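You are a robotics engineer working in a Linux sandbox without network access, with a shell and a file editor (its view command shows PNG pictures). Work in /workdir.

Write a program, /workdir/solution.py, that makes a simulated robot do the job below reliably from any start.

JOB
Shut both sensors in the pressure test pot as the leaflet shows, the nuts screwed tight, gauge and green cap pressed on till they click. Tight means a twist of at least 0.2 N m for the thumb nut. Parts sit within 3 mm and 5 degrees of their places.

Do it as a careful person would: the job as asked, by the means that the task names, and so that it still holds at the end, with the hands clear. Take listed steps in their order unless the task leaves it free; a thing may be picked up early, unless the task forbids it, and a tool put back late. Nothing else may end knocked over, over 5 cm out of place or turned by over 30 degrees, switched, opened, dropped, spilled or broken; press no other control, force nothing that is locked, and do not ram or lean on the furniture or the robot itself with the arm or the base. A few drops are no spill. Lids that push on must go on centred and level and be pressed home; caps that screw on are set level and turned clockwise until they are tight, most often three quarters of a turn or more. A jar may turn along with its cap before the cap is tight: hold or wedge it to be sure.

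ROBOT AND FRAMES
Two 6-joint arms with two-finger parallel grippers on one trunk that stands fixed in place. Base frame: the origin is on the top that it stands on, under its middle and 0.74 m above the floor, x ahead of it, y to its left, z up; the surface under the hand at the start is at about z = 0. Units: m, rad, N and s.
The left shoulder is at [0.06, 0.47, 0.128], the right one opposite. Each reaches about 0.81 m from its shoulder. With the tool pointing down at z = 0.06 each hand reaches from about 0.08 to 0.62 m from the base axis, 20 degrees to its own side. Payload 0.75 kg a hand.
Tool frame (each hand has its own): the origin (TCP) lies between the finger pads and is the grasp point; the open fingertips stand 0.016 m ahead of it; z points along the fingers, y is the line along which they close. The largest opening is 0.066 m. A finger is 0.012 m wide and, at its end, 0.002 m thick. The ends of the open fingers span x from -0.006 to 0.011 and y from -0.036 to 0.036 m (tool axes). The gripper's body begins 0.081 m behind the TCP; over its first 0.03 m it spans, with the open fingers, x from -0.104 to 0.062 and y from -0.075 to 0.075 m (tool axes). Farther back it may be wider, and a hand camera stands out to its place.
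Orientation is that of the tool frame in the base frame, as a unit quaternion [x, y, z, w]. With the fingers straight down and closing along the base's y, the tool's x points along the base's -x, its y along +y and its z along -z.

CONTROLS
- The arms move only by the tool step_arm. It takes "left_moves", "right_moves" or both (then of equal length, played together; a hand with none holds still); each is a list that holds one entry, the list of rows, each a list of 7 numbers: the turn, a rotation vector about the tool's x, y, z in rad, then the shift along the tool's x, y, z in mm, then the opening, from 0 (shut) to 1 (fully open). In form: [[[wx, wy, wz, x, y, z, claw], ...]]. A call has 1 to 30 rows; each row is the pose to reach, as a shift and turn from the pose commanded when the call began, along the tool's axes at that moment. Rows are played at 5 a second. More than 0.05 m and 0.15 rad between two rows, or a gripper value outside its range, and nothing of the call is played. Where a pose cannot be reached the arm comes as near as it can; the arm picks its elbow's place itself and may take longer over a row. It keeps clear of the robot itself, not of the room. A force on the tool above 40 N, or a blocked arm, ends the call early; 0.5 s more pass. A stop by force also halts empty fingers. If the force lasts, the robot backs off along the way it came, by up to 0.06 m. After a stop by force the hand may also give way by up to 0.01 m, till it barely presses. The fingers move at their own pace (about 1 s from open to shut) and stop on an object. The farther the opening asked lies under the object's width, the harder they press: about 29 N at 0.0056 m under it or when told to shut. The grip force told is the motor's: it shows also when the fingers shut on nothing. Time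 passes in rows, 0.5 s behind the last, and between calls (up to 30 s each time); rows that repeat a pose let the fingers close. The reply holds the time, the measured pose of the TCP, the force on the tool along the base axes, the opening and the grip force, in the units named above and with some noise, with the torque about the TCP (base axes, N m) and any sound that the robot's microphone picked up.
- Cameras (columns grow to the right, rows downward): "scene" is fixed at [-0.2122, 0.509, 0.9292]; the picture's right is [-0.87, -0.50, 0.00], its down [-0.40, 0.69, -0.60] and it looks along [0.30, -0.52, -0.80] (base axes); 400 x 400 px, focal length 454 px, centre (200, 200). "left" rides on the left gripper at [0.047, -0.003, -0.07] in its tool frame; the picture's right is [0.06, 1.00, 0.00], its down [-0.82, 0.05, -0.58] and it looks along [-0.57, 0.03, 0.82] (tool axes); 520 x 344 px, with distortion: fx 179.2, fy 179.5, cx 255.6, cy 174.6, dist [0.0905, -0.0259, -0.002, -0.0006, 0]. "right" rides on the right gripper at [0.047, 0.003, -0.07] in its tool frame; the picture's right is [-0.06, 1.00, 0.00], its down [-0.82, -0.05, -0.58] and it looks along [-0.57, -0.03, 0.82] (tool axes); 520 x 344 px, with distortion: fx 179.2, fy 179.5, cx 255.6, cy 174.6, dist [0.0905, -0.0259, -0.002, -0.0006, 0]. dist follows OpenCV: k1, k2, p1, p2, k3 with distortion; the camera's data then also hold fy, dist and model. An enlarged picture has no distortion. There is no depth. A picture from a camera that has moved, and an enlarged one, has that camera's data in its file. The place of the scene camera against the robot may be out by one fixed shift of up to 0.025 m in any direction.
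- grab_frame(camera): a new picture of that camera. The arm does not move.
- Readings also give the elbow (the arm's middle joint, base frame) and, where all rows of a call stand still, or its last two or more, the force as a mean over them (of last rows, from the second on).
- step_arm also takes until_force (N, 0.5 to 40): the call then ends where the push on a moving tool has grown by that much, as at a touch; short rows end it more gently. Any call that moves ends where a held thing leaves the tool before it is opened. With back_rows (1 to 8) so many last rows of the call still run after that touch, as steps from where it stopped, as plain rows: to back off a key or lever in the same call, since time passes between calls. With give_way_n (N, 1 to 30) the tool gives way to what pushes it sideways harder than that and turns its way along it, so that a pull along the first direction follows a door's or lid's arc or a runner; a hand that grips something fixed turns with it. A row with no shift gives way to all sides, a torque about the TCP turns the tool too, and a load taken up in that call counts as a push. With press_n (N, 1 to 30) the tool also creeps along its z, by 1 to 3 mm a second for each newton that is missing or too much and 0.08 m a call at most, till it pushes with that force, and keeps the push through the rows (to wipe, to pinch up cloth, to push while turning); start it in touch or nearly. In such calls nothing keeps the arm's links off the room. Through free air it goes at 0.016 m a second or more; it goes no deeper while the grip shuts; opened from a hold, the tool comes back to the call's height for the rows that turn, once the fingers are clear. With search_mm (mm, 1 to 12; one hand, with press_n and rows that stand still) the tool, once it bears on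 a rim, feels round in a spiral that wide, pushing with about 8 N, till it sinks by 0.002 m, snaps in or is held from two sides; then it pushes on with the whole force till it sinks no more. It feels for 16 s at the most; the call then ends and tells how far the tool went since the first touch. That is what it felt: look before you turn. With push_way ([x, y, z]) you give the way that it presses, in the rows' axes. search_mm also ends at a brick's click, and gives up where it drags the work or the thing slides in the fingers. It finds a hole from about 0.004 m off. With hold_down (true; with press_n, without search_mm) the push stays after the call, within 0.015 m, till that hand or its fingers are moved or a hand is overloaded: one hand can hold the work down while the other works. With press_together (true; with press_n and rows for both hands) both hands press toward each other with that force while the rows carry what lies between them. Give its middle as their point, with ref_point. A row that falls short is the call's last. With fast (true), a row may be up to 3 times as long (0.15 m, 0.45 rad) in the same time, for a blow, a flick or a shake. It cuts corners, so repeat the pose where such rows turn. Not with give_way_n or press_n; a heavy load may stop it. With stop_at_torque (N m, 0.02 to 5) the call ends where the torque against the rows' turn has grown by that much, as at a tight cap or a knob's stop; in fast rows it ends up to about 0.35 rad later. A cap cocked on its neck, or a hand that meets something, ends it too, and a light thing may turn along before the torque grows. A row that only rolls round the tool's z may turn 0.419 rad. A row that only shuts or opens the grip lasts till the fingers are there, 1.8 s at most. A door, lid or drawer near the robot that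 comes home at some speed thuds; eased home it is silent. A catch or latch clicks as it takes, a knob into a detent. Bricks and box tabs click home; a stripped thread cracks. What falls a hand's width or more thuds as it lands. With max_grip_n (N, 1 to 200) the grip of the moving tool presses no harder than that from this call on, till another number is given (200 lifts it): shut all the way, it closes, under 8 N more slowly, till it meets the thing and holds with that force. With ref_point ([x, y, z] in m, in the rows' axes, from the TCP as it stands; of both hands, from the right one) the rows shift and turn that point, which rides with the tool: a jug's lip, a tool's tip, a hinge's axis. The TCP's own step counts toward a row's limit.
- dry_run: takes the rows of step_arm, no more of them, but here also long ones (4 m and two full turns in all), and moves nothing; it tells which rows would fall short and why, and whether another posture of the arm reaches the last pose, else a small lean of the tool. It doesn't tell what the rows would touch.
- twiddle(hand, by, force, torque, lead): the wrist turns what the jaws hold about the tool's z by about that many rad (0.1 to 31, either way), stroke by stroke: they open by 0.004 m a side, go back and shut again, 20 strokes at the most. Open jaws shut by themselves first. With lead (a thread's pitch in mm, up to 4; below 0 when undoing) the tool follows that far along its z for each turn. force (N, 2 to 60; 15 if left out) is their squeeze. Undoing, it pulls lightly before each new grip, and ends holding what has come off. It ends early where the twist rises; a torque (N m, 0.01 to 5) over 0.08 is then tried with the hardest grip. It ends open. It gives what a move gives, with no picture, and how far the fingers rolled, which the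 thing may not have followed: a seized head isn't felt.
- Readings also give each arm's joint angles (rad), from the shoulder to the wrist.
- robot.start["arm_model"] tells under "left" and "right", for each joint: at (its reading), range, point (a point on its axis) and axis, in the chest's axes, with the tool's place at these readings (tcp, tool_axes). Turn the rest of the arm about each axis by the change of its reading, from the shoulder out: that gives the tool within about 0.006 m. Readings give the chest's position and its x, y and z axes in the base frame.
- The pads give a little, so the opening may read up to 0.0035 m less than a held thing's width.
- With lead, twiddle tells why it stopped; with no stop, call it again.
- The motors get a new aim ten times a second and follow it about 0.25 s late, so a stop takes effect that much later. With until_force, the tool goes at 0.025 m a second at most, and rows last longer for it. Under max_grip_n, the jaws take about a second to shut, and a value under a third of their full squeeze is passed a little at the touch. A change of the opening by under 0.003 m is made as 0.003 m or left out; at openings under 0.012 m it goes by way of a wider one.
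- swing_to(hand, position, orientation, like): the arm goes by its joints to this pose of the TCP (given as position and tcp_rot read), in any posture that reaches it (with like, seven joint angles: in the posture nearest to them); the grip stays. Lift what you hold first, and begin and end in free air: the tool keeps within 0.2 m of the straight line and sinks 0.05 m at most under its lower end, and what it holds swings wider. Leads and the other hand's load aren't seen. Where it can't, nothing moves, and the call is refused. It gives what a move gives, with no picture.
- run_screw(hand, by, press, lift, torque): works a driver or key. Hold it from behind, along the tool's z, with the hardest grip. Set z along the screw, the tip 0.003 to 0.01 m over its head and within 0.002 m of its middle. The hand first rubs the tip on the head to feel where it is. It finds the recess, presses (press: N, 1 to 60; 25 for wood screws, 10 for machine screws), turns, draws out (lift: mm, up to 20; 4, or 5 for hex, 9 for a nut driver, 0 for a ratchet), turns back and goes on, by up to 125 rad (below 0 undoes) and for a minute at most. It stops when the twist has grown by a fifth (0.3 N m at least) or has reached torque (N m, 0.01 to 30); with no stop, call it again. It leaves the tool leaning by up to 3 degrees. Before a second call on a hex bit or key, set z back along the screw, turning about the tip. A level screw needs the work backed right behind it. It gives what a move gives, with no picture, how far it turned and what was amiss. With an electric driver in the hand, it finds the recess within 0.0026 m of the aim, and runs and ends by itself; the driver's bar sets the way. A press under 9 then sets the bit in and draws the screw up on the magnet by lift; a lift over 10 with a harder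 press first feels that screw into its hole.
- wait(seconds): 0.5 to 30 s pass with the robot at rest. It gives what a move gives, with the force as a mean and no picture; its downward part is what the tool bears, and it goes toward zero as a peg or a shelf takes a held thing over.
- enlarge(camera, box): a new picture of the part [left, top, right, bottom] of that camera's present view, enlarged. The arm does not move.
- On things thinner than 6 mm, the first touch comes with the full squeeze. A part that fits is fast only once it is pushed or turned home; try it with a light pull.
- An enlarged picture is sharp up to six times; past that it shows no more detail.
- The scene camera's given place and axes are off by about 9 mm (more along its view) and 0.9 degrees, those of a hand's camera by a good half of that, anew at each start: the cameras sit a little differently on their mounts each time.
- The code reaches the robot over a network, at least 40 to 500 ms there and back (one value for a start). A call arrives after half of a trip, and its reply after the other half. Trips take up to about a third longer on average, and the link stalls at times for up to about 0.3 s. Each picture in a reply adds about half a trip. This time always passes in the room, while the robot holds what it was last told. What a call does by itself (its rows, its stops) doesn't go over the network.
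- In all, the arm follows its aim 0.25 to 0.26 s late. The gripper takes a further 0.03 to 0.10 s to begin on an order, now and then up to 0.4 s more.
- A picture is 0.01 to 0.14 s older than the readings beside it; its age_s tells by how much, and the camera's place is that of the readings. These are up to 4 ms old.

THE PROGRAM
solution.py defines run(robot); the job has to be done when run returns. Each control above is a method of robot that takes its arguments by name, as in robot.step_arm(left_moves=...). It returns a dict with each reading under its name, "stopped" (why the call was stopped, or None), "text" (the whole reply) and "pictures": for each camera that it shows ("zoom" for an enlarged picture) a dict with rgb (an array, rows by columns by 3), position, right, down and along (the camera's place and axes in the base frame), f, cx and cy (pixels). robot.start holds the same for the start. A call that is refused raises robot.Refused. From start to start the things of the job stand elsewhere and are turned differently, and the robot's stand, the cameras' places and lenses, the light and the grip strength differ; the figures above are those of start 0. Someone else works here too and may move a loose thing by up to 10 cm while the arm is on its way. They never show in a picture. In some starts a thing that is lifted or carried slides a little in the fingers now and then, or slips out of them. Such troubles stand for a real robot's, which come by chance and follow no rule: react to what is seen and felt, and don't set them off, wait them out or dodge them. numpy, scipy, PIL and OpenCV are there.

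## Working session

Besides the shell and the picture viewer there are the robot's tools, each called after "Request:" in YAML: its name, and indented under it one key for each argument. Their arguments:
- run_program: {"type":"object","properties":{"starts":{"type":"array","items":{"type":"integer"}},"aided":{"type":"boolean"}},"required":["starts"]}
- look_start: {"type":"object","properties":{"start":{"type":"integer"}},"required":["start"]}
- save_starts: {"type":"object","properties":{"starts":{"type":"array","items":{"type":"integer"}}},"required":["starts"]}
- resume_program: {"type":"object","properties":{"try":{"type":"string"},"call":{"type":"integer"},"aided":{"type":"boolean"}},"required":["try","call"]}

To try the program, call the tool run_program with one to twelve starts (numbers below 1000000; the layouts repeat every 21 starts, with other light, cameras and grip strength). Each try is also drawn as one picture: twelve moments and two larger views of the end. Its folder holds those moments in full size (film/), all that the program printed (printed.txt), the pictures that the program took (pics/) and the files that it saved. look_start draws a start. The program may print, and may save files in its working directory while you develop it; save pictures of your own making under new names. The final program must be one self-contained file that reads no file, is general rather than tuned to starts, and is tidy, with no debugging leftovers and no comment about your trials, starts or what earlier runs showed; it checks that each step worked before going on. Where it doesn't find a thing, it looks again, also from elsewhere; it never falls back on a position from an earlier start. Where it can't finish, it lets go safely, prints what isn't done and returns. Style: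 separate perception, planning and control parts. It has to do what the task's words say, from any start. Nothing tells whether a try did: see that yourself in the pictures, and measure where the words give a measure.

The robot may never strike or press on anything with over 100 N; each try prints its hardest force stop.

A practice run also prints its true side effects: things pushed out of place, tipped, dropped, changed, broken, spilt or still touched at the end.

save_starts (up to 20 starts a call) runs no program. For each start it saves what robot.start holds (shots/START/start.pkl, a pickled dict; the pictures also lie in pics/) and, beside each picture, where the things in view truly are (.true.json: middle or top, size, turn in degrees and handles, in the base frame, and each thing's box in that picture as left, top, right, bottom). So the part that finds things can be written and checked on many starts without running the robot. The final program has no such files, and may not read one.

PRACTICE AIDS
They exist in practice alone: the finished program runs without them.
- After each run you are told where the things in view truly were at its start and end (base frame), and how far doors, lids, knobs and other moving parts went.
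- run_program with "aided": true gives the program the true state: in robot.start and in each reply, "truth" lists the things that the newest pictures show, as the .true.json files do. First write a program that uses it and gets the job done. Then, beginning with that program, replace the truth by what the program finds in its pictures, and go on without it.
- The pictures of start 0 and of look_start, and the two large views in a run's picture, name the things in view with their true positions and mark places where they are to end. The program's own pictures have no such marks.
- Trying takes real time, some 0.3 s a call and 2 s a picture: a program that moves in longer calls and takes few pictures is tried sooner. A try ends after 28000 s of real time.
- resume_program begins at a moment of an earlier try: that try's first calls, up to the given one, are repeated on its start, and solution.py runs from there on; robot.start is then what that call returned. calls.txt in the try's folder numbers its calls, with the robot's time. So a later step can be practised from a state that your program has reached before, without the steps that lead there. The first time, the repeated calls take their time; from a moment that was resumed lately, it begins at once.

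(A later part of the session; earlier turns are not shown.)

```bash
cd /workdir && cat src/b_parts.py src/e_planning.py
```

```text
# ======================================================================
# The parts and the robot: their sizes and looks.
# ======================================================================

HANDS = ('left', 'right')
OPEN = 66.0
FINGERTIP = np.array([3.5, 0.0, 14.56])

# How a face stands out: by its lightness, its red against green and its blue against green (all as
# logarithms), and how much a step in lightness of either sign counts as well.
SKINS = {
    'ground': (0, 0, 0, 0), 'robot': (-1, 0, 0, 0), 'black': (-1, 0, 0, 0), 'hole': (-1, 0, 0, 0),
    'white': (1, 0, 0, 0), 'red': (0, 1, 0, 0), 'green': (0, -1, -0.5, 0), 'blue': (0, -0.7, 0.7, 0),
    'yellow': (0, 0, -1, 0), 'yellow top': (1, 0, -1, 0), 'brass': (0, 0.3, -1, 0), 'wood': (0, 1, -0.5, 0),
    'steel': (0, 0, 1.5, 0.6), 'steel top': (0, 0, 1.5, 0.6), 'glass': (0, -3, 1, 0.2),
    'paper': (0, 0, 1.5, 0.2),
}
SKIN_NUMBER = {skin: number for number, skin in enumerate(SKINS)}
SKIN_WEIGHTS = np.array(list(SKINS.values()), float)

RODS = [62 * compass(angle * DEG) for angle in (90, 210, 330)]
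ROD_TOP = 130.0
INLET = np.array([0.0, -91.1, 0.0])
INLET_TOP = 35.2
SLOT = 10.05
LID_TOP = 13.2

SHAPES = {
    'base': Shape(
        Round('steel', 74, 1, 13.3), Round('steel', 74, 13.3, 14, top_radius=73.3, top='steel top'),
        Round('steel', 44.5, 14, 24), Round('steel', 44.5, 24, 26, top_radius=42.5, top='steel top'),
        block('steel', (-13.5, 13.5), (-103.7, -70), (0, 14.1), top='steel top'),
        Round('brass', 6.5, 14.1, 24.1, INLET), Round('brass', 3.7, 24.1, INLET_TOP - 0.7, INLET),
        Round('brass', 3.7, INLET_TOP - 0.7, INLET_TOP, INLET, top_radius=3),
        *[Round('steel', 3, 14, ROD_TOP - 3, rod) for rod in RODS],
        *[Round('steel', 2.5, ROD_TOP - 3, ROD_TOP, rod, top_radius=2) for rod in RODS]),
    'lower seal': Shape(Round('black', 52.5, 0, 6, bore=45.5)),
    'upper seal': Shape(Round('red', 54, 5.7, 8, bore=45.4), Round('red', 54, 0, 5.7, bore=50.5)),
    'cradle': Shape(
        block('yellow', (-37, 37), (-21, 21), (0, 5)),
        *[block('yellow', (-37, 37), y, (5, 20), top='yellow top') for y in ((-21, -16.5), (-3.6, 3.6), (16.5, 21))],
        *[block('yellow', x, (-21, 21), (5, 20), top='yellow top') for x in ((-37, -34.6), (34.6, 37))]),
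    'sensor': Shape(slab('black', 68, 9.9, 30.5, 9), slab('black', 68, 11.7, 30.5, 9, 0.9),
                    Round('steel', 5.5, 30.5, 34.5), Round('steel', 4.35, 34.5, 55.5), Round('steel', 3.6, 55.5, 68)),
    'barrel': Shape(Round('glass', 50, 0, 90, bore=45.3)),
    'lid': Shape(
        Round('blue', 44.5, 0, 6), Round('blue', 72, 6, 12.2), Round('blue', 72, 12.2, 13.2, top_radius=71),
        Round('brass', 10.9, 13.2, 34.7), Round('brass', 10.9, 34.7, 35, top_radius=10.6),
        Round('hole', 4.3, 35, 35.02), *[Round('hole', 3.55, 13.2, 13.22, rod) for rod in RODS]),
    'nut': Shape(Round('brass', 7.5, 0, 5), Round('brass', 12.3, 5, 14), Round('brass', 12.3, 14, 15, top_radius=11.5),
                 Round('hole', 3.3, -0.02, 0), roughness=0.2),
    'gauge': Shape(Round('brass', 4, 0, 12), Round('brass', 7.6, 12, 20),
                   Round('black', 24.9, 20.5, 42.3), Round('black', 24.9, 42.3, 43, top_radius=24.2),
                   Round('white', 22.85, 43, 43.02)),
    'cap': Shape(Round('green', 6.7, 0, 13), Round('green', 6.7, 13, 14, top_radius=5.9),
                 Round('hole', 3.9, -0.02, 0), roughness=0.14),
    'holder': Shape(block('wood', (-75, 75), (-34, 34), (0, 16))),
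    'leaflet': Shape(block('paper', (-210, 210), (-97, 97), (0, 265), top_y=(34, 42))),
}

MAST = [(np.eye(4), Shape(Round('robot', 52, 0, 62), Round('robot', 35, 62, 106))),
        link((-3, 0, 100), (-195, 0, 710), 23)]
ARM_FOOT = Shape(Round('robot', 122, 29, 91))
SEAL_REST = Shape(Round('wood', 64, -9, -2))


def across(side, opening, inner, outer):
    return tuple(sorted((side * (opening / 2 + inner), side * (opening / 2 + outer))))


def finger(side, opening, spare=0.0):
    """One finger in the tool's frame; `spare` makes it that much stouter."""
    return block('robot', (-23.3 - spare, 20 + spare), across(side, opening, 6 - spare, 28.8 + spare),
                 (-45, 14.56 + spare), top_x=(-1.46 - spare, 8.54 + spare),
                 top_y=across(side, opening, -0.1 - spare, 1.56 + spare))


@functools.lru_cache(None)
def gripper(opening):
    """The fingers, and the rest of the hand with its cameras, for an opening in whole mm."""
    return Shape(finger(1, opening, 0.4), finger(-1, opening, 0.4)), Shape(
        *[block('robot', (-25, 27), across(side, opening, 4, 30), (-73, -40)) for side in (1, -1)],
        *[block('robot', rail, (-75, 75), (-82, -73)) for rail in ((-19, -9), (9, 19))],
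        block('robot', (-19, 19), (-76, 76), (-93, -81)),
        block('robot', (-25, 25), (-76, 76), (-102, -92)),
        block('robot', (-41, -19), (-13, 13), (-135, -84.5)),
        block('robot', (-110, -45), (-26, 26), (-145, -99)),
        block('robot', (19, 45), (-7, 7), (-97, -83)),
        block('robot', (44, 62), (-11.5, 11.5), (-97, -72.5)),
        Round('robot', 42, -225, -102))


def kind_of(name):
    return name.rstrip(' 123')


def other_than(hand):
    return HANDS[1 - HANDS.index(hand)]


# ======================================================================
# Planning: grasps, viewpoints and paths that keep clear of everything.
# ======================================================================

DOWN = turn(y=np.pi)


class Trouble(Exception):
    """A step cannot go on as planned."""


class Room:
    """All that one arm has to keep clear of."""

    FAR = 40.0

    def __init__(self, belief, hand, ignore=(), reserved=()):
        self.belief, self.hand, self.chain = belief, hand, belief.chains[hand]
        carried = belief.carried_by(hand)
        self.load = [(belief.mean[name], belief.parts[name]) for name in carried]
        self.things = [(belief.where(name), shape) for name, shape in belief.parts.items()
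                       if name not in carried and name not in ignore] + belief.clutter
        self.robot = MAST + list(reserved)
        if other_than(hand) not in ignore:
            self.robot += belief.arm_bodies(other_than(hand))
        self.pedestal = belief.limbs(hand, self.chain.home)[0]
        self.foot = pose(self.chain.shoulder * (1, 1, 0)), ARM_FOOT

    def gap(self, T, shape, bodies):
        gap = min(self.FAR, apply(T, shape.points)[:, 2].min())
        for B, body in bodies:
            gap = gap_between(T, shape, B, body, gap)
        return gap

    def gaps(self, q, opening):
        """The clearances of the fingers, of the rest of the arm, and of what the hand carries."""
        T, bodies = self.belief.tool_at(self.hand, q), self.things + self.robot
        fingers, palm = gripper(round(opening))
        _, upper_arm, forearm = self.belief.limbs(self.hand, q)
        own = [self.pedestal, upper_arm]
        read = self.chain.forward(q)[0]
        tips, body = (gap_between(read, shape, *self.foot, self.gap(T, shape, bodies + own))
                      for shape in (fingers, palm))
        load = min([self.FAR] + [self.gap(T @ held, shape, bodies + own + [self.foot]) for held, shape in self.load])
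        return np.array([tips, min(body, self.gap(*forearm, bodies)), load])

    def strain(self, q):
        """How awkward a posture is: near a joint's limit, stretched out, or with a straight wrist."""
        wrist = self.chain.forward(q)[2][4]
        stretch = length(wrist - self.chain.shoulder)
        margin = min(self.chain.margin(q), abs(q[4]) - 0.25)
        if margin < 0.1 or stretch > 597:
            return np.inf
        return max(0.0, 0.45 - margin) * 6 + (max(0.0, stretch - 530) / 35) ** 2

    def cost(self, T, opening, low, high, daring=0.0, way=UP):
        """How bad it is to work between these heights over T; `daring` takes from the clearances that are due."""
        lean, slant = 180 - tilt_of(T) / DEG, abs(np.arcsin(T[2, 1])) / DEG
        if lean > 62 or slant > 25:
            return np.inf
        total = 0.0
        for height in np.linspace(low, high, 2 + int(high - low) // 60):
            q = self.belief.joints_for(self.hand, pose(height * way) @ T)
            if q is None or self.strain(q) == np.inf:
                return np.inf
            fingers, arm, _ = self.gaps(q, opening)
            if fingers < 0.3 - daring or arm < 3 - daring:
                return np.inf
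            total = max(total, self.strain(q) + max(0.0, 3 - fingers) + (max(0.0, 25 - arm) / 9) ** 2)
        return total + (max(0.0, lean - 45) / 8) ** 2 + (slant / 12) ** 2

    def sweep(self, T, opening, rise):
        """The widest span of the wrist's roll through which the hand is clear at T, and the strain over T."""
        q, raised = (self.belief.joints_for(self.hand, shift(z=height) @ T) for height in (0, rise))
        if q is None or raised is None:
            return 0.0, 0.0, np.inf
        rolls = np.linspace(-2.7, 2.7, 19)
        clear = [np.all(self.gaps(self.chain.rolled(q, roll), opening)[:2] > (0.3, 12)) for roll in rolls]
        spans = [[roll for roll, _ in group] for free, group in itertools.groupby(zip(rolls, clear), lambda x: x[1]) if free]
        widest = max(spans, key=len, default=[0.0])
        return widest[0], widest[-1], max(self.strain(self.chain.rolled(posture, 0.0)) for posture in (q, raised))

    def is_clear(self, path, opening, needed):
        for a, b in zip(path, path[1:]):
            count = int(np.abs(b - a) @ (500, 500, 400, 200, 250, 120) / 18) + 1
            for k in sorted(range(1, count + 1), key=lambda k: -(k & -k)):
                if np.any(self.gaps(a + (b - a) * k / count, opening) < needed):
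                    return False
        return True

    def raised(self, q, height):
        """The posture with the tool lifted to this height, and drawn in as far as that takes."""
        T = self.belief.tool_at(self.hand, q)
        inward = unit((self.chain.shoulder - T[:3, 3]) * (1, 1, 0))
        for back in range(0, 200, 20):
            lifted = self.belief.joints_for(self.hand, pose(max(0, height - T[2, 3]) * UP + back * inward) @ T, q)
            if lifted is not None and self.strain(lifted) < 3:
                return lifted
        return q

    def paths(self, start, goal):
        """Joint paths, each with the clearance wanted for it: up, across and down, low ones first; then detours."""
        lowest = min(self.belief.tool_at(self.hand, q)[2, 3] for q in (start, goal))
        plain = [[start, self.raised(start, lowest + rise), self.raised(goal, lowest + rise), goal]
                 for rise in (0, 30, 60, 90, 120, 160, 200, 250)]
        yield from itertools.product((24, 14, 7), plain)
        rng = np.random.default_rng(0)
        for _ in range(60):
            first, last = (self.raised(q, rng.uniform(100, 330)) for q in (start, goal))
            via = first + (last - first) * rng.uniform(0, 1, 6)
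            via[[1, 2, 4]] = self.chain.home[[1, 2, 4]] + rng.normal(0, 0.3, 3)
            if self.chain.margin(via) > 0.1:
                yield 7, [start, first, via, last, goal]
        yield from itertools.product((3, 0), plain)

    def route(self, goal, opening):
        """Joint waypoints of a clear way to the goal."""
        start = self.belief.joints[self.hand]
        if self.gaps(goal, opening).min() < 0:
            raise Trouble('the %s hand has no room where it has to go' % self.hand)
        ends = np.minimum(self.gaps(start, opening), self.gaps(goal, opening))
        for margin, path in self.paths(start, goal):
            if self.is_clear(path, opening, np.minimum(margin, ends - 2)):
                return path[1:]
        raise Trouble('the %s hand has no clear way' % self.hand)

    def viewpoint(self, target, distances, elevations, heading=None, turns=(0, 20, -20, 40, -40)):
        """A free posture from which the hand's camera sees the target; the first choices are preferred."""
        if heading is None:
            heading = bearing(target - self.chain.shoulder)
        eye = self.belief.mean[self.hand + ' camera'][:3, 3]
        choices = sorted(itertools.product(*map(enumerate, (distances, elevations, turns))),
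                         key=lambda choice: sum(rank for rank, _ in choice))
        for (_, distance), (_, elevation), (_, swing) in choices:
            way = heading + swing * DEG
            sight = compass(way) * np.cos(elevation * DEG) - UP * np.sin(elevation * DEG)
            T = pose(target - distance * sight) @ turn(z=way) @ DOWN @ turn(y=(elevation - 72) * DEG) @ pose(-eye)
            q = self.belief.joints_for(self.hand, T)
            if q is not None and self.strain(q) < 1 and self.gaps(q, OPEN).min() >= 30:
                return q
        return None


def way_back(chain, T):
    """The tool's way from T, for each mm of height: up between the pads, or along the fingers where the arm's foot
    overhangs."""
    overhung = length((T[:3, 3] - chain.shoulder)[:2]) < 155 and T[2, 2] < -0.5
    way = T[:3, 2] if overhung else UP - T[2, 1] * T[:3, 1]
    return way / way[2]


def way_out(belief, name):
    """The shifts that lift a gripped part. From under the rim of the arm's foot it is first drawn out."""
    hand = belief.parents[name]
    chain, T = belief.chains[hand], belief.where(name)
    spokes = (apply(T, belief.parts[name].points) - chain.shoulder) * (1, 1, 0)
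    depth = ARM_FOOT.high[0] - np.linalg.norm(spokes, axis=1).min()
    way = way_back(chain, belief.where(hand))
    return [9 * UP + depth * unit(spokes.mean(axis=0)), 23 * way] if depth > 0 else [32 * way]


def fingers_down(way, lean):
    """The tool's pose with its fingertips at the origin, turned and leaning by so many degrees."""
    return turn(z=way * DEG) @ DOWN @ turn(y=lean * DEG) @ pose(-FINGERTIP)


class Handling:
    """How a kind of part is taken: the fingertips go to one of `points`, best the first, and close along one of
    `bearings`. The part looks the same `folds` times in a turn."""

    def __init__(self, width, points, bearings=(0, 180), leans=(0, 15, -15, 22, -22, 30, -30, 38, -38, 43), folds=24,
                 spare=14.0, slack=8.0, headroom=55.0):
        self.width, self.folds, self.headroom = width, folds, headroom
        self.opening, self.loose = min(OPEN, width + spare), width + min(spare, slack)
        self.styles = sorted(
            (((lean / 15) ** 2 * 0.5 + (abs(wrap(way, 180)) / 15 if folds == 2 else 0)
              + length(np.subtract(point, points[0])) / 10, shift(*point) @ fingers_down(way, lean))
             for point, way, lean in itertools.product(points, bearings, leans)), key=lambda style: style[0])
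        self.toppled_styles, self.rests = self.styles, [0]

    def when_toppled(self, cores, depth, steepest, rests, bearings=(0,)):
        """A toppled part is taken from any side up to `steepest` from its top, with the fingertips `depth` beyond
        one of its `cores`. It can be set down tilted by any of `rests`."""
        self.rests = rests
        self.toppled_styles = sorted(
            ((2.0 * (beyond < depth) + abs(lean) / 60, shift(*core) @ fingers_down(way, lean) @ shift(z=beyond))
             for core, way, lean, beyond in itertools.product(
                cores, bearings, range(-steepest, steepest + 1, 15), (depth, depth / 5))), key=lambda style: style[0])
        return self

    def spins(self):
        return [turn(z=2 * np.pi * k / self.folds) for k in range(self.folds)]


HANDLING = {
    'base': Handling(6.0, [RODS[0] + 50 * UP], range(0, 360, 30), (0,), folds=1, headroom=110),
    'lower seal': Handling(7.0, [(0, 49, 2.0)], leans=(-9,), folds=36),
    'cradle': Handling(7.2, [(x, 0, 14.5) for x in (0, 7, 14, 21)], leans=(0, 3, -3, 8, -8, 17, -17), folds=2,
                       spare=7.5, slack=5),
    'sensor': Handling(8.5, [(0, 0, 51)], (0, 180, 20, 200, -20, 160, 45, 225, -45, 135), folds=2, slack=4)
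    .when_toppled([(0, 0, 44), (0, 0, 52)], 3, 90, [0, 90], range(0, 180, 30)),
    'barrel': Handling(4.7, [(0, 47.65, 72)]).when_toppled([(0, 47.65, 82)], 3, 60, [0], (0, 180)),
    'upper seal': Handling(8.6, [(0, 49.7, 3.0)], leans=(0, 10, -10)),
    'lid': Handling(21.8, [(0, 0, 19)], range(0, 120, 20), folds=3),
    'nut': Handling(24.7, [(0, 0, 5)], [0]).when_toppled([(0, 0, 10)], 5, 180, [0, 90]),
    'gauge': Handling(49.8, [(0, 0, 25)], [0]).when_toppled([(0, 0, 31.5)], 7, 180, [44.4, 90]),
    'cap': Handling(13.4, [(0, 0, 7)], [0], (15, 20, -25, -30, 30, -35, 45, -45, -55), folds=36)
    .when_toppled([(0, 0, 8.5)], 3, 180, [0, 90]),
}


class Seat:
    """A part's place in the pot's frame. It comes down from `rise` above it, may first touch at `rim`,
    and goes without force as far as `drop`. Let go, it stays at `rest`. If it cannot be felt to go in,
    it is enough that it is `centred` so closely."""

    def __init__(self, place, rise, rim, drop=0.0, rest=0.0, clicks=False, tipped=0.0, centred=0.0):
        self.place, self.rise, self.rim, self.drop, self.rest = place, rise, rim, drop, rest
        self.clicks, self.tipped, self.centred = clicks, tipped, centred
        self.lowest = 0.0 if clicks else drop + 0.5

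    def tipping(self, grasp):
        """How the part is tipped about the fingertips as it comes down: its far side hangs lower."""
        grip = apply(grasp, FINGERTIP) * (1, 1, 0)
        return pose(grip) @ turn(*np.cross(unit(grip), UP) * self.tipped * DEG) @ pose(-grip)


NUTS = ['nut 1', 'nut 2', 'nut 3']
SEATS = {
    'lower seal': Seat(shift(z=14), 128, 12, 11.2, tipped=4.5),
    'cradle': Seat(shift(z=26), 116, 3),
    'sensor 1': Seat(shift(y=SLOT, z=33), 109, 13),
    'sensor 2': Seat(shift(y=-SLOT, z=33), 109, 13),
    'barrel': Seat(shift(z=20), 122, 6),
    'upper seal': Seat(shift(z=104.3), 38, 5.9, 3.8, centred=0.7),
    'lid': Seat(shift(z=107.8), 35, 16.2),
    **{name: Seat(shift(*rod[:2], 121.0), 28, 9.0, 5.8, 6.0) for name, rod in zip(NUTS, RODS)},
    'gauge': Seat(shift(z=132.0), 35, 10.8, 1.8, clicks=True),
    'cap': Seat(shift(*INLET[:2], 24.1), 25, 11, 7.5, clicks=True),
}
ON_TABLE = Seat(np.eye(4), 30, 0)
UNSTEADY = ('sensor', 'gauge')


def plan_transfer(belief, name, place, seat, source=None, daring=0.0):
    """The best hand, its pose against the part, and the part's pose at its place; or None."""
    handling, source = HANDLING[kind_of(name)], belief.where(name) if source is None else source
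    styles = handling.styles if is_upright(source) and is_upright(place) else handling.toppled_styles
    spins, best, lowest = handling.spins(), None, np.inf
    for hand in HANDS:
        room = Room(belief, hand, ignore=(name, other_than(hand)))
        for awkwardness, style in styles:
            if awkwardness >= lowest:
                break
            taking = [room.cost(T, handling.opening, 0, handling.headroom, daring, way_back(room.chain, T))
                      for T in (source @ spin @ style for spin in spins)]
            if awkwardness + min(taking) >= lowest:
                continue
            putting = [room.cost(place @ spin @ seat.tipping(style) @ style, handling.loose, seat.lowest, seat.rise)
                       for spin in spins]
            for (first, cost), (last, more) in itertools.product(zip(spins, taking), zip(spins, putting)):
                roll = wrap(bearing((place @ last)[:3, 0]) - bearing((source @ first)[:3, 0]))
                total = awkwardness + cost + more + 0.1 * abs(roll)
                if total < lowest:
                    best, lowest = (hand, first @ style, place @ last @ inverse(first)), total
    return best


def has_room(belief, name, T, margin):
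    """Whether the part at T would be this far from the mast and from all else on the table."""
    others = [(belief.where(other), shape) for other, shape in belief.parts.items() if other != name]
    return all(gap_between(T, belief.parts[name], *body, margin) >= margin for body in MAST + belief.clutter + others)


def table_spots(belief, name, place, seat):
    """Free poses for a part on the table, from which it can be brought to its place: close by, or near the pot."""
    T, handling = belief.where(name), HANDLING[kind_of(name)]
    for tilt in (tilt for tilt in handling.rests if abs(tilt - tilt_of(T) / DEG) < 115):
        rest = turn(x=tilt * DEG) @ pose(-belief.parts[name].middle)
        rest = shift(z=-apply(rest, belief.parts[name].points)[:, 2].min()) @ rest
        here = shift(*T[:2, 3]) @ turn(z=bearing(T[:3, 0])) @ rest
        close = [pose(far * compass(way * DEG)) @ here for far in (18, 28, 40) for way in range(0, 360, 30)
                 if belief.parents[name] is None and not tilt and is_upright(T)]
        yaws = range(0, 360, 45) if tilt else (0, 90, 45, 135) if handling.folds == 2 else (0,)
        grid = sorted(itertools.product(range(100, 380, 35), range(-315, 350, 35)),
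                      key=lambda spot: length(np.subtract(spot, (220, 0))))
        grid = [shift(*spot) @ turn(z=yaw * DEG) @ rest for spot in grid for yaw in yaws]
        for spots, margin in ((close, 5), (grid, 50), (grid, 20)):
            for spot in itertools.islice((spot for spot in spots if has_room(belief, name, spot, margin)), 24):
                if plan_transfer(belief, name, place, seat, spot):
                    yield spot


def plan_relay(belief, name, place, seat, daring=0.0):
    """A transfer to a spot on the table from which the part can be brought to its place; or None."""
    spots = itertools.islice(table_spots(belief, name, place, seat), 8)
    return next(filter(None, (plan_transfer(belief, name, spot, ON_TABLE, daring=daring) for spot in spots)), None)


def plan_parking(belief, name, place, seat):
    """A pose on the table for a held part, from which it can be brought to its place; or None."""
    poses = (plan_placing(belief, name, spot, ON_TABLE) for spot in table_spots(belief, name, place, seat))
    return next((T for T in poses if T is not None), None)


def plan_placing(belief, name, place, seat):
    """The best pose at its place for a part as it sits in the hand; or None."""
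    handling, hand = HANDLING[kind_of(name)], belief.parents[name]
    room, grasp = Room(belief, hand, ignore=(other_than(hand),)), inverse(belief.mean[name])
    poses = [place @ spin for spin in handling.spins()]
    costs = [room.cost(T @ seat.tipping(grasp) @ grasp, handling.loose, seat.lowest, seat.rise, daring=3.0)
             + 2 * (T is not poses[0]) for T in poses]
    return poses[np.argmin(costs)] if min(costs) < np.inf else None


def plan_tamping(belief, name, daring=0.0):
    """The best hand and its pose in the pot's frame to press a ring down, near the ring's highest side; or None."""
    seat, base = SEATS[name], belief.where('base')
    highest, top = bearing(-belief.between('base', name)[:3, 2]), SHAPES[name].high[2] + 1.5
    styles = sorted(((aside / 15) ** 2 + (lean / 20) ** 2, aside, way, lean) for aside, way, lean in itertools.product(
        range(-50, 51, 10), range(0, 360, 45), range(-40, 41, 10)))
    best, lowest = None, np.inf
    for hand in HANDS:
        room = Room(belief, hand, ignore=(name, other_than(hand)))
        for awkwardness, aside, way, lean in styles:
            if awkwardness >= lowest:
                break
            T = (seat.place @ turn(z=highest + aside * DEG) @ shift(49.5 + 2.5 * abs(np.cos(way * DEG)), 0, top)
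                 @ fingers_down(way, lean))
            total = awkwardness + room.cost(base @ T, 0, 0, seat.rise, daring)
            if total < lowest:
                best, lowest = (hand, T), total
    return best
```

```bash
cd /workdir && cat src/f_control.py dev_head.py dev_tail.py e21.py e20.py sim.py
```

```text
# ======================================================================
# Control: moving soft joints with friction to where they are wanted.
# ======================================================================

class Friction:
    """How far a joint's aim must lead the joint before it moves, either way. Learnt while moving."""

    SCATTER = 3e-3

    def __init__(self):
        self.state = np.c_[np.zeros(6), np.ones(6)]
        self.cov = np.tile(np.diag([0.005 ** 2, 0.35 ** 2]), (6, 1, 1))

    @staticmethod
    def usual(reach, ways):
        sag = np.array([0, -0.04 * reach, -6.0, 0, 0, 0])
        return (sag + ways * np.array([1.8, 7 + 0.022 * reach, 8.0, 3.5, 4.0, 3.0])) * 1e-3

    def lead(self, reach, ways):
        return self.state[:, 0] + self.state[:, 1] * self.usual(reach, ways)

    def forget(self, amount):
        self.cov[:, 0, 0] += amount ** 2
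        self.cov[:, 1, 1] += 0.02 ** 2

    def learn(self, reach, ways, shortfall):
        rows = np.c_[np.ones(6), self.usual(reach, ways)] * (ways != 0)[:, None]
        shared = np.einsum('jab,jb->ja', self.cov, rows)
        gain = shared / ((shared * rows).sum(axis=1) + self.SCATTER ** 2)[:, None]
        self.state += gain * shortfall[:, None]
        self.state = np.clip(self.state, (-0.012, 0.5), (0.012, 1.8))
        self.cov -= gain[:, :, None] * shared[:, None, :]


class Arm:
    """Drives one arm. Rows count from the commanded pose, so that pose is kept track of."""

    GIVE = np.array([23, 3.8, 4.2, 80, 27, 80]) * 1e-6  # rad for each N mm on a joint

    def __init__(self, robot, belief, hand, arms):
        self.robot, self.belief, self.hand, self.arms = robot, belief, hand, arms
        self.chain, self.friction = belief.chains[hand], Friction()
        self.command = self.chain.forward(self.joints)[0]
        self.opening, self.reply, self.heard, self.stop = OPEN, robot.start, '', ''

    @property
    def joints(self):
        return self.belief.joints[self.hand]

    @property
    def tool(self):
        return self.belief.where(self.hand)

    @property
    def width(self):
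        return self.belief.openings[self.hand]

    @property
    def wound(self):
        return self.chain.handed * self.joints[5]

    @property
    def bears(self):
        """Whether the tool rests on something."""
        return self.reply[self.hand + '_contact_force'][2] > 6.5

    def lead(self, q, ways=0):
        return self.friction.lead(self.reach(q), ways)

    def reach(self, q):
        return length((self.chain.forward(q)[0][:3, 3] - self.chain.shoulder)[:2])

    def joints_for(self, T, afresh=False):
        """The joints for a pose: near the present ones, or worked out afresh."""
        q = self.belief.joints_for(self.hand, T, None if afresh else self.joints)
        if q is None or self.chain.margin(q) < 0:
            raise Trouble('the %s hand cannot reach' % self.hand)
        return q

    def take(self, reply):
        self.reply = reply
        self.heard += str(reply.get('heard') or '')
        self.belief.sense(reply)

    def anchor(self):
        """Commands the present pose outright, after which the commanded pose is known."""
        T = self.chain.forward(self.joints + self.lead(self.joints))[0]
        try:
            self.take(self.robot.swing_to(
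                hand=self.hand, position=(T[:3, 3] / 1000).tolist(),
                orientation=Rotation.from_matrix(T[:3, :3]).as_quat().tolist(),
                like=np.insert(self.joints, 2, 0.0).tolist()))
        except self.robot.Refused:
            T = self.chain.forward(self.joints)[0]
        self.command = T

    def play(self, aims, **options):
        """Plays joint aims as rows; tells whether all of them ran."""
        poses = []
        for aim in aims:
            before = poses[-1] if poses else self.command
            step = step_of(inverse(before) @ self.chain.forward(aim)[0])
            count = int(max(length(step[:3]) / 0.14, length(step[3:]) / 47)) + 1
            poses += [before @ step_pose(step * (k + 1) / count) for k in range(count)]
        return self.play_poses(poses, **options)

    def play_poses(self, poses, **options):
        while poses:
            turned = [length(step_of(inverse(self.command) @ T)[:3]) > 2.8 for T in poses[:30]] + [True]
            batch, poses = poses[:turned.index(True)], poses[turned.index(True):]
            rows = [step_of(inverse(self.command) @ T).tolist() + [self.opening / OPEN] for T in batch]
            self.take(self.robot.step_arm(**{self.hand + '_moves': [rows]}, **options))
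            self.command, self.stop = batch[-1], self.reply['stopped'] or ''
            if self.stop:
                for arm in self.arms.values():
                    arm.anchor()
                if 'left the tool' in self.stop:
                    raise Trouble('something has slipped from the %s hand' % self.hand)
                return False
            if 'out of reach' in self.reply['text']:
                self.anchor()
                raise Trouble('the %s hand cannot reach' % self.hand)
        return True

    def follow(self, path, free=True):
        """Leads the joints along a path, each by its friction, and eases off at the end."""
        start, aims, ways, run = self.joints, [], np.zeros(6), np.zeros(6)
        for before, q in zip([start] + path[:-1], path):
            turned = (np.abs(q - before) > 1e-4) & (np.sign(q - before) != ways)
            ways, run = np.where(turned, np.sign(q - before), ways), np.where(turned, 0, run) + np.abs(q - before)
            aims += [q + self.lead(q, ways)] if aims else [before + self.lead(q, ways), q + self.lead(q, ways)]
        goal = path[-1]
        done = self.play(aims + [aims[-1], goal + self.lead(goal)])
        self.friction.forget(1e-3 + 4e-3 * min(1.0, length(goal - start)))
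        if done and free and not self.bears:
            self.friction.learn(self.reach(goal), ways * (run > 4e-3), goal - self.joints)
        return done

    def travel(self, waypoints, pace=35.0):
        """Goes by joint waypoints, easing in and out of each, at about `pace` mm a row."""
        path = []
        for a, b in zip([self.joints] + waypoints, waypoints):
            step = step_of(inverse(self.chain.forward(a)[0]) @ self.chain.forward(b)[0])
            count = int(1.4 * max(length(step[3:]), 270 * np.abs(b - a).max()) / pace) + 2
            if np.abs(b - a).max() > 1e-3:
                path += [a + (b - a) * (1 - np.cos(np.pi * k / count)) / 2 for k in range(1, count + 1)]
        if path and not self.follow(path):
            raise Trouble('the %s arm was stopped on its way' % self.hand)

    def go(self, goal, ignore=()):
        self.travel(Room(self.belief, self.hand, ignore).route(goal, self.width))

    def line(self, start, end, pace):
        """The joints along a straight line between two poses of the tool."""
        step = step_of(inverse(start) @ end)
        count = int(max(length(step[3:]), 200 * length(step[:3])) / pace) + 1
        return [self.joints_for(start @ step_pose(step * k / count)) for k in range(1, count + 1)]

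    def glide(self, T, pace=10.0, free=True):
        return self.follow(self.line(self.tool, T, pace), free)

    def approach(self, T, beyond=0.0, free=True, way=UP):
        """Backs off and comes down to T, and on `beyond` it, dragging every joint the same way each time."""
        q = self.joints_for(T)
        rise = self.joints_for(pose(8 * way) @ T) - q
        J = self.chain.forward(q)[1]
        ways = np.where(np.abs(rise) > 2e-3, np.sign(rise), np.where(T[2, :3] @ J[3:] < -50, -1, 1))
        back = ways * np.maximum(np.abs(rise), (6e-3, 10e-3, 8e-3, 7e-3, 8e-3, 10e-3))
        deeper = self.line(T, shift(z=-beyond) @ T, 3.0) if beyond else []
        return self.follow([q + back, q + back, q + back / 2, q] + deeper, free)

    def miss(self, T):
        """How far the fingertips are from where they would be with the tool at T, and the angle between."""
        return apply(self.tool, FINGERTIP) - apply(T, FINGERTIP), length(step_of(inverse(T) @ self.tool)[:3])

    def settle(self, T, within, way=UP):
        """Repeats the approach until the fingertips are this near their aim sideways."""
        for _ in range(7):
            if not self.approach(T, way=way):
                raise Trouble('the %s arm was stopped' % self.hand)
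            offset, angle = self.miss(T)
            if self.bears and offset[2] > 3:
                raise Trouble('the %s hand meets something' % self.hand)
            if self.bears and offset[2] > -1 and length(offset[:2]) < 1 + within:
                self.relax()
                return True
            if length(offset[:2]) < within and abs(offset[2]) < 0.5 + 1.5 * within and angle < 0.004 + 0.006 * within:
                return True
        return False

    def push(self, T, force, point):
        """Aims at T and leans on from there, so that a point of the tool presses straight down."""
        q = self.joints_for(T)
        tool, J, _ = self.chain.forward(q)
        torques = J.T @ np.r_[np.cross(point, -tool[2, :3]), -tool[2, :3]] * force
        aim = q + self.lead(q, np.sign(self.joints_for(shift(z=-3) @ T) - q)) + self.GIVE * torques
        step = step_of(inverse(self.command) @ self.chain.forward(aim)[0])
        return self.play_poses([self.command @ step_pose(step * min(1, k / 4)) for k in range(1, 6)])

    def relax(self):
        """Stops pressing on whatever the tool touches."""
        self.play([self.joints + self.lead(self.joints)] * 2)

    def roll(self, angle, pace=0.41, about=(0, 0, 0), **options):
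        """Lets the fingers reach their opening, then turns the tool about its axis or one beside it."""
        count = int(abs(angle) / pace) + 1
        return self.play_poses([self.command @ pose(about) @ turn(z=angle * k / count) @ inverse(pose(about))
                                for k in range(count + 1)], **options)

    def set_opening(self, opening, **options):
        if opening != self.opening:
            self.opening = opening
            self.play_poses([self.command], **options)


# ---------------------------------------------------------------- dev harness (not part of the final program)
import pickle, time, os, traceback
np.set_printoptions(precision=2,suppress=True,linewidth=170)
DM=np.array([1/DEG]*3+[1]*3)
TN={'test pot base':'base','lower seal':'lower seal','upper seal':'upper seal','sensor cradle':'cradle','clear barrel':'barrel','pot lid':'lid','thumb nut':'nut','pressure gauge':'gauge','inlet cap':'cap','finished sensor':'sensor','sensor holder':'holder','leaflet':'leaflet'}
def truth_pose(t):
    c=np.array(t['centre'])*1000
    T=shift(c[0],c[1],t['foot_top_z'][0]*1000)@turn(z=t['yaw']*DEG)
    return T@shift(y=15) if TN[t['name']]=='base' else T
class Logged:
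    def __init__(s,robot,n=0):
        s._r=robot; s.t=0; s.start=robot.start; s.n=n; s.log=[]; s.truth=list(robot.start.get('truth') or []); s.last=s.truth; s.Refused=robot.Refused
    def __getattr__(s,k):
        f=getattr(s._r,k)
        def call(**kw):
            s.n+=1
            r=f(**kw); s.t=r.get('t',s.t)
            if r.get('truth'): s.truth+=r['truth']; s.last=r['truth']
            q=dict(r); q['pictures']={c:{a:b for a,b in p.items() if a!='rgb'} for c,p in (r.get('pictures') or {}).items()}
            s.log.append((s.n,k,kw,q))
            if r.get('stopped') and 'torque grew' not in r['stopped']: print('STOPPED',r['stopped'][:110])
            if r.get('heard'): say('HEARD',r['heard'])
            return r
        return call
def patch(cls,name):
    def deco(fn):
        orig=getattr(cls,name)
        setattr(cls,name,lambda self,*a,**k: fn(orig,self,*a,**k))
    return deco

# ---------------------------------------------------------------- dev reporting
ROBOT=None; LOG=None; _print=print
def say(*a):
    _print('[%d|%.0fs]'%(ROBOT.n,ROBOT.t),*a,file=LOG,flush=True)
def print(*a):
    say(*a); _print('[%d]'%ROBOT.n,*a)
def truth_for(B,name):
    c=[t for t in ROBOT.last if TN.get(t['name'])==kind_of(name)]
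    if not c: return {}
    mid=apply(B.where(name),SHAPES[kind_of(name)].middle)
    t=min(c,key=lambda t:length(np.array(t['centre'])*1000-mid))
    return {k:v for k,v in t.items() if k in('centre','tilt','yaw','foot_top_z')}
FITS=[]
@patch(Eyes,'good')
def _(orig,self,fit):
    ok=orig(self,fit); FITS.append((fit,ok)); return ok
def show_fits(tag,names):
    last={f.name:(f,ok) for f,ok in FITS}
    say(tag,' '.join('%s%s:%d/%.2f/%.0f'%('' if ok else '!',n,f.count,f.share,f.surprise) for n,(f,ok) in last.items() if n in names or (f.count>=20 and not ok and f.share<0.3)))
    if FITS:
        im=np.clip(FITS[0][0].view.colour,0,255).astype(np.uint8)
        for n,(f,ok) in last.items():
            if hasattr(f,'outline'):
                for p,a in zip(f.outline.pixels,f.agreeing): cv2.circle(im,tuple(np.round(p*16).astype(int)),14,((0,255,0) if ok else (255,255,0)) if a else (255,0,255),-1,cv2.LINE_AA,4)
        cv2.imwrite('fit_%03d.jpg'%ROBOT.n,im[...,::-1])
@patch(Eyes,'look')
def _(orig,self,camera,*names):
    FITS.clear(); seen=orig(self,camera,*names); show_fits('  look '+camera,names); return seen
@patch(Finder,'take_stock')
def _(orig,self,view,*a):
    FITS.clear(); orig(self,view,*a); show_fits('  stock '+view.camera,()); say('  votes',{n:v for n,v in self.votes.items() if n in self.belief.parts})
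@patch(Arm,'settle')
def _(orig,self,T,within,*a,**k):
    n=ROBOT.n; r=orig(self,T,within,*a,**k); o,an=self.miss(T)
    if not r: say('  settle',within,r,'tries',ROBOT.n-n,o,'%.2f deg'%(an/DEG))
    return r
@patch(Arm,'approach')
def _(orig,self,T,beyond=0.0,free=True,way=UP):
    r=orig(self,T,beyond,free,way)
    if beyond:
        for n in self.belief.carried_by(self.hand): say('  peck',n,JOB.offset(n),'F',self.reply[self.hand+'_contact_force'])
    return r
@patch(Arm,'push')
def _(orig,self,T,force,point):
    r=orig(self,T,force,point); o,an=self.miss(T)
    say('  push',force,[JOB.offset(n) for n in self.belief.carried_by(self.hand)],'miss',o,'%.2f deg'%(an/DEG),'F',self.reply[self.hand+'_contact_force'],self.heard); return r
@patch(Job,'pick')
def _(orig,self,name,plan,seat):
    hand,grasp,place=plan; T=self.belief.where(name)@grasp
    say('pick',name,hand,'at',T[:3,3],'lean %.0f'%((np.pi-tilt_of(T))/DEG),'to',place[:3,3])
    arm=orig(self,name,plan,seat)
    say('held: width %.1f'%arm.width,'vs plan',step_of(grasp@self.belief.mean[name])*DM); return arm
@patch(Job,'tamp')
def _(orig,self,name):
    print('tamp',name,self.offset(name),'%.1f'%(tilt_of(self.belief.between('base',name))/DEG)); orig(self,name); say('tamped',self.offset(name))
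@patch(Job,'inspect')
def _(orig,self,arm,name):
    B=self.belief; before=B.between('base',name)
    try: orig(self,arm,name)
    finally: say('inspect',name,self.offset(name),'tilt %.2f'%(tilt_of(B.between('base',name))/DEG),'change',step_of(inverse(before)@B.between('base',name))*DM)
@patch(Job,'release')
def _(orig,self,arm,name,*a):
    say('release',name,name!='base' and self.offset(name),'F',arm.reply[arm.hand+'_contact_force']); return orig(self,arm,name,*a)
@patch(Job,'stroke')
def _(orig,self,arm,name,low,angle,*a,**k):
    k0=len(ROBOT.log); B=self.belief; b0=B.where('base')
    try: return orig(self,arm,name,low,angle,*a,**k)
    finally:
        rs=[r for n,kind,kw,r in ROBOT.log[k0:] if 'stop_at_torque' in kw]
        if rs: r=rs[-1]; say('stroke',name,arm.hand,'low %.1f by %.2f turned %.2f'%(low,angle,arm.chain.handed*r[arm.hand+'_joint angles'][6]-low),'w %.1f'%(r[arm.hand+'_gripper_width']*1e3),'Tz',r[arm.hand+'_ft_torque'][2],'stop' if r['stopped'] else '','gap %.2f'%self.gap_under(name),'pot',(step_of(inverse(b0)@B.where('base'))*DM)[2:5],'lid tilt %.1f'%(tilt_of(B.between('base','lid'))/DEG))
@patch(Job,'attempt')
def _(orig,self,step,name):
    B=self.belief; checkpoint(self,'%02d'%len(self.steps)); say('=====',self.steps[0][0])
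    try: orig(self,step,name)
    finally:
        finish(self,False)
        if name=='base': say('DONE? base',B.where(name)[:3,3],truth_for(B,name))
        elif name in B.parts: say('DONE?',name,self.offset(name),'tilt %.1f'%(tilt_of(B.between('base',name))/DEG),'yaw %.1f'%(bearing(B.between('base',name)[:3,0])/DEG),'truth',truth_for(B,name))
@patch(Finder,'review')
def _(orig,self,views):
    r=orig(self,views); say('review %.2f'%r); return r
@patch(Job,'get_bearings')
def _(orig,self):
    if self.finder is None:
        orig(self); report(self)
def report(job):
    B=job.belief; out=[]
    for n in B.parts:
        c=[truth_pose(t) for t in ROBOT.truth[::-1] if TN.get(t['name'])==kind_of(n)]
        if c: out.append('%s %s'%(n,np.round((B.where(n)-min(c,key=lambda T:length(T[:3,3]-B.where(n)[:3,3])))[:3,3],0)))
    say('errors',' '.join(out))
    for h in HANDS: say('  ',h,B.mean[h+' joints']/DEG,'cam',step_of(inverse(B.mounts[h])@B.mean[h+' camera'])*DM,'fr',job.arms[h].friction.state.T[0]*1e3,job.arms[h].friction.state.T[1])
def checkpoint(job,tag):
    B=job.belief
    st=dict(n=ROBOT.n,belief={k:v for k,v in B.__dict__.items() if k not in('chains','parts','cache','clutter')},clutter=[T for T,_ in B.clutter],parts=list(B.parts),start={k:v for k,v in FIRST.items()},
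            arms={h:dict(command=a.command,opening=a.opening,fs=a.friction.state,fc=a.friction.cov) for h,a in job.arms.items()},
            extra={k:v for k,v in job.__dict__.items() if k not in('belief','eyes','arms','robot','finder','steps')},left=len(job.steps),votes=job.finder.votes,tables=job.finder.tables)
    pickle.dump(st,open('cp_%s.pkl'%tag.replace(' ','_'),'wb')); say('CHECKPOINT',tag)
def begin(robot,resume=None):
    global ROBOT,FIRST,LOG,JOB
    LOG=open('log.txt','w'); ROBOT=Logged(robot); FIRST=robot.start
    if not resume:
        JOB=Job(ROBOT); return JOB
    st=pickle.load(open(resume,'rb')); FIRST=ROBOT.start=st['start']; ROBOT.n=st['n']
    JOB=job=Job(ROBOT); B=job.belief; B.__dict__.update(st['belief']); B.parts={n:SHAPES[kind_of(n)] for n in st['parts']}; job.__dict__.update(st['extra']); B.clutter=[(T,SEAL_REST) for T in st.get('clutter',[])]
    job.finder=Finder(B,job.eyes); job.finder.votes=st.get('votes') or {n:3 for n in B.parts}; job.steps=job.steps[-st.get('left',0):]; job.finder.tables=st.get('tables',{})
    for h,a in job.arms.items():
        d=st['arms'][h]; a.command,a.opening,a.friction.state,a.friction.cov=d['command'],d['opening'],d['fs'],d['fc']
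    return job
@patch(Job,'recover')
def _(orig,self,name,variant):
    say('recover',name,'believed',self.belief.where(name)[:3,3],self.belief.parents[name],'truth',[(t['centre'],t['tilt']) for t in ROBOT.last if TN.get(t['name'])==kind_of(name)]); orig(self,name,variant)
@patch(Finder,'identify')
def _(orig,self,name,views,point):
    ok=orig(self,name,views,point); m,poses,out=self.debug; T=self.belief.where(name)
    say('identify',name,ok,len(views),'lead',point,'at',apply(T,SHAPES[kind_of(name)].middle),'tilt %.0f'%(tilt_of(T)/DEG),'sil %.2f'%m[0][0],' '.join('%.0f/%d/t%.0f'%(s,g,tilt_of(me[name])/DEG) for s,g,me,_ in sorted(out,key=lambda o:-o[0])),'truth',[(t['centre'],t['tilt']) for t in ROBOT.last if TN.get(t['name'])==kind_of(name)]); return ok
@patch(Job,'set_aside')
def _(orig,self,arm,name):
    orig(self,arm,name); T=self.belief.where(name); say('set aside',name,apply(T,SHAPES[kind_of(name)].middle),'tilt %.0f'%(tilt_of(T)/DEG),truth_for(self.belief,name))
def finish(job,rep=True):
    if rep: report(job)
    pickle.dump(ROBOT.log,open('log.pkl','wb'))
def full(job):
    try:
        try: job.do()
        except Exception as t: print('Giving up:',repr(t)); say(traceback.format_exc())
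        job.retire()
        print('Not done: %d steps from %s'%(len(job.steps),job.steps[0][0]) if job.steps else 'The pot is shut.')
    except Exception: print(traceback.format_exc()[-400:]); say(traceback.format_exc())
    finish(job)
def let_go(job,name,share,extra=0):
    """practice only: carries the part towards the pot and opens the fingers on the way"""
    B=job.belief; arm=job.fetch(name); seat=SEATS[name]
    goal=arm.joints_for(job.aim(name,job.places[name],seat.rise),afresh=True)
    way=Room(B,arm.hand).route(goal,arm.width)
    got=[]; old=arm.follow; arm.follow=lambda path,free=True:(got.extend(path),True)[1]; arm.travel(way); del arm.follow
    d=np.array([length((B.tool_at(arm.hand,q)[:3,3]-arm.tool[:3,3])[:2]) for q in got]); k=max(1,int(np.argmax(d>=share*d.max())))
    arm.follow(got[:k]); at=B.where(name)
    arm.opening=min(OPEN,HANDLING[kind_of(name)].width+6); arm.play([q+arm.lead(q) for q in got[k:k+3]] or [arm.joints])
    say('DROPPED',name,at[:3,3]); return arm,at
def run(robot):
    job=begin(robot); B=job.belief
    try:
        job.get_bearings(); rng=np.random.default_rng(int(abs(robot.start['right_position'][0]*1e5+robot.start['left_position'][1]*1e5)))
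        for name in ['sensor 1','gauge','nut 1','cap','nut 2','cradle','sensor 2','nut 3','upper seal','barrel','lid']:
            try:
                arm,at=let_go(job,name,rng.uniform(0.25,0.65))
                B.attach(name,None); del B.parts[name]; arm.set_opening(OPEN); job.back_off(arm); arm.glide(shift(z=30)@arm.tool)
                hand=arm.hand; n0=ROBOT.n
                job.visit(hand,(*at[:2,3],0),(270,310,360),(85,75,62),turns=(0,35,-35,70,-70)); job.eyes.view(hand); views=[ROBOT.n]
                c=[t for t in ROBOT.last if TN.get(t['name'])==kind_of(name) and all(length(np.array(t['centre'])[:2]*1e3-B.where(o)[:2,3])>6 for o in B.parts if kind_of(o)==kind_of(name)) and all(length(np.array(t['centre'])-x)>0.004 for x in DONE)]
                if not c: print('lost',name); continue
                t=min(c,key=lambda t:length(np.array(t['centre'])[:2]*1e3-at[:2,3])); mid=np.array(t['centre'])*1e3; DONE.append(mid/1e3)
                print(name,'from',at[:3,3].round(),'to',mid,'tilt',t['tilt']); sh=SHAPES[kind_of(name)]
                B.clutter.append((pose(mid),Shape(Round('ground',sh.radius*0.8,-mid[2],mid[2]))))
                for h,turns in ((hand,(0,20,-20)),(hand,(75,60,45,90)),(hand,(-75,-60,-45,-90)),(other_than(hand),(0,20,-20,40,-40))):
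                    if job.visit(h,mid,np.array((170,200,240))+sh.radius,(50,60,42,70),turns=turns):
                        job.eyes.view(h,mid+(sh.radius+8)*np.vstack([np.eye(3),-np.eye(3)])); views.append(ROBOT.n)
                        CAMS[ROBOT.n]=dict(B.joints)
                B.clutter,keep=[c for c in B.clutter if c[1] is SEAL_REST],B.clutter
                checkpoint(job,'d_'+name); B.clutter=keep
                DATA.append((name,at,t,views)); pickle.dump(DATA,open('data.pkl','wb')); finish(job,False)
            except (Trouble,robot.Refused) as e:
                print('Trouble',name,e)
                for a in job.arms.values():
                    for n in B.carried_by(a.hand): B.attach(n,None)
                    a.set_opening(OPEN); job.back_off(a)
    except Exception: print(traceback.format_exc()[-600:])
    finish(job)
DONE=[]; DATA=[]; CAMS={}
def run(robot):
    job=begin(robot,'/workdir/runs/051_start42/cp_21.pkl'); job.steps=job.steps[:1]; full(job)
# offline planning checks on the saved starts
from lab import *
import json
def world(s):
    st=pickle.load(open('shots/%d/start.pkl'%s,'rb')); B=Belief(st)
    tr=[json.load(open(f)) for f in glob.glob('shots/%d/pics/*.true.json'%s)]
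    tr=[t['things'] if isinstance(t,dict) and 'things' in t else t for t in tr]
    TN['leaflet']='leaflet'
    for n,T in truth_poses(tr).items():
        T[2,3]={'lower seal':9,'sensor':4,'gauge':5}.get(kind_of(n),0); B.put(n,T,spread(1,1))
    B.clutter.append((B.where('lower seal'),SEAL_REST))
    return B
if __name__=='__main__':
    for s in map(int,sys.argv[1:]):
        B=world(s); out=[]
        T=B.where('base'); short=min(35,126-length(apply(T,INLET)[:2]))
        if short>8:
            P=pose(short*unit(T[:3,3]*(1,1,0)))@T; p=plan_transfer(B,'base',P,ON_TABLE); out.append('drag %.0f %s'%(short,p and p[0])); B.mean['base']=P
        if 'cap' not in B.parts: B.put('cap',shift(150,-300),spread(1,1))
        for name,seat in SEATS.items():
            if name in B.parts:
                t=time.time(); p=plan_transfer(B,name,B.where('base')@seat.place,seat)
                if p: 
                    T=p[2]@seat.tipping(p[1])@p[1]; R=Room(B,p[0],ignore=(name,other_than(p[0]))); H=HANDLING[kind_of(name)]; out.append('%s:%s/%.0f/%.1f+%.1f'%(name[:2]+name[-1],p[0][0],(np.pi-tilt_of(T))/DEG,R.cost(B.where(name)@p[1],H.opening,0,55,0,way_back(R.chain,B.where(name)@p[1])),R.cost(T,H.loose,seat.lowest,seat.rise)))
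                else: p=plan_relay(B,name,B.where('base')@seat.place,seat); out.append('%s:NONE/relay %s/%.1fs'%(name,p and (p[0],p[2][:2,3].round()),time.time()-t))
            B.put(name,seat.place,spread(1,1),'base')
            if kind_of(name)=='nut':
                T=B.where(name)@shift(z=4.5+FINGERTIP[2])@DOWN
                out.append('[%.1f]'%max(b-a-c for a,b,c in [Room(B,h,ignore=(name,other_than(h))).sweep(T,33,35) for h in HANDS]))
        print(s,' '.join(out),flush=True)
```

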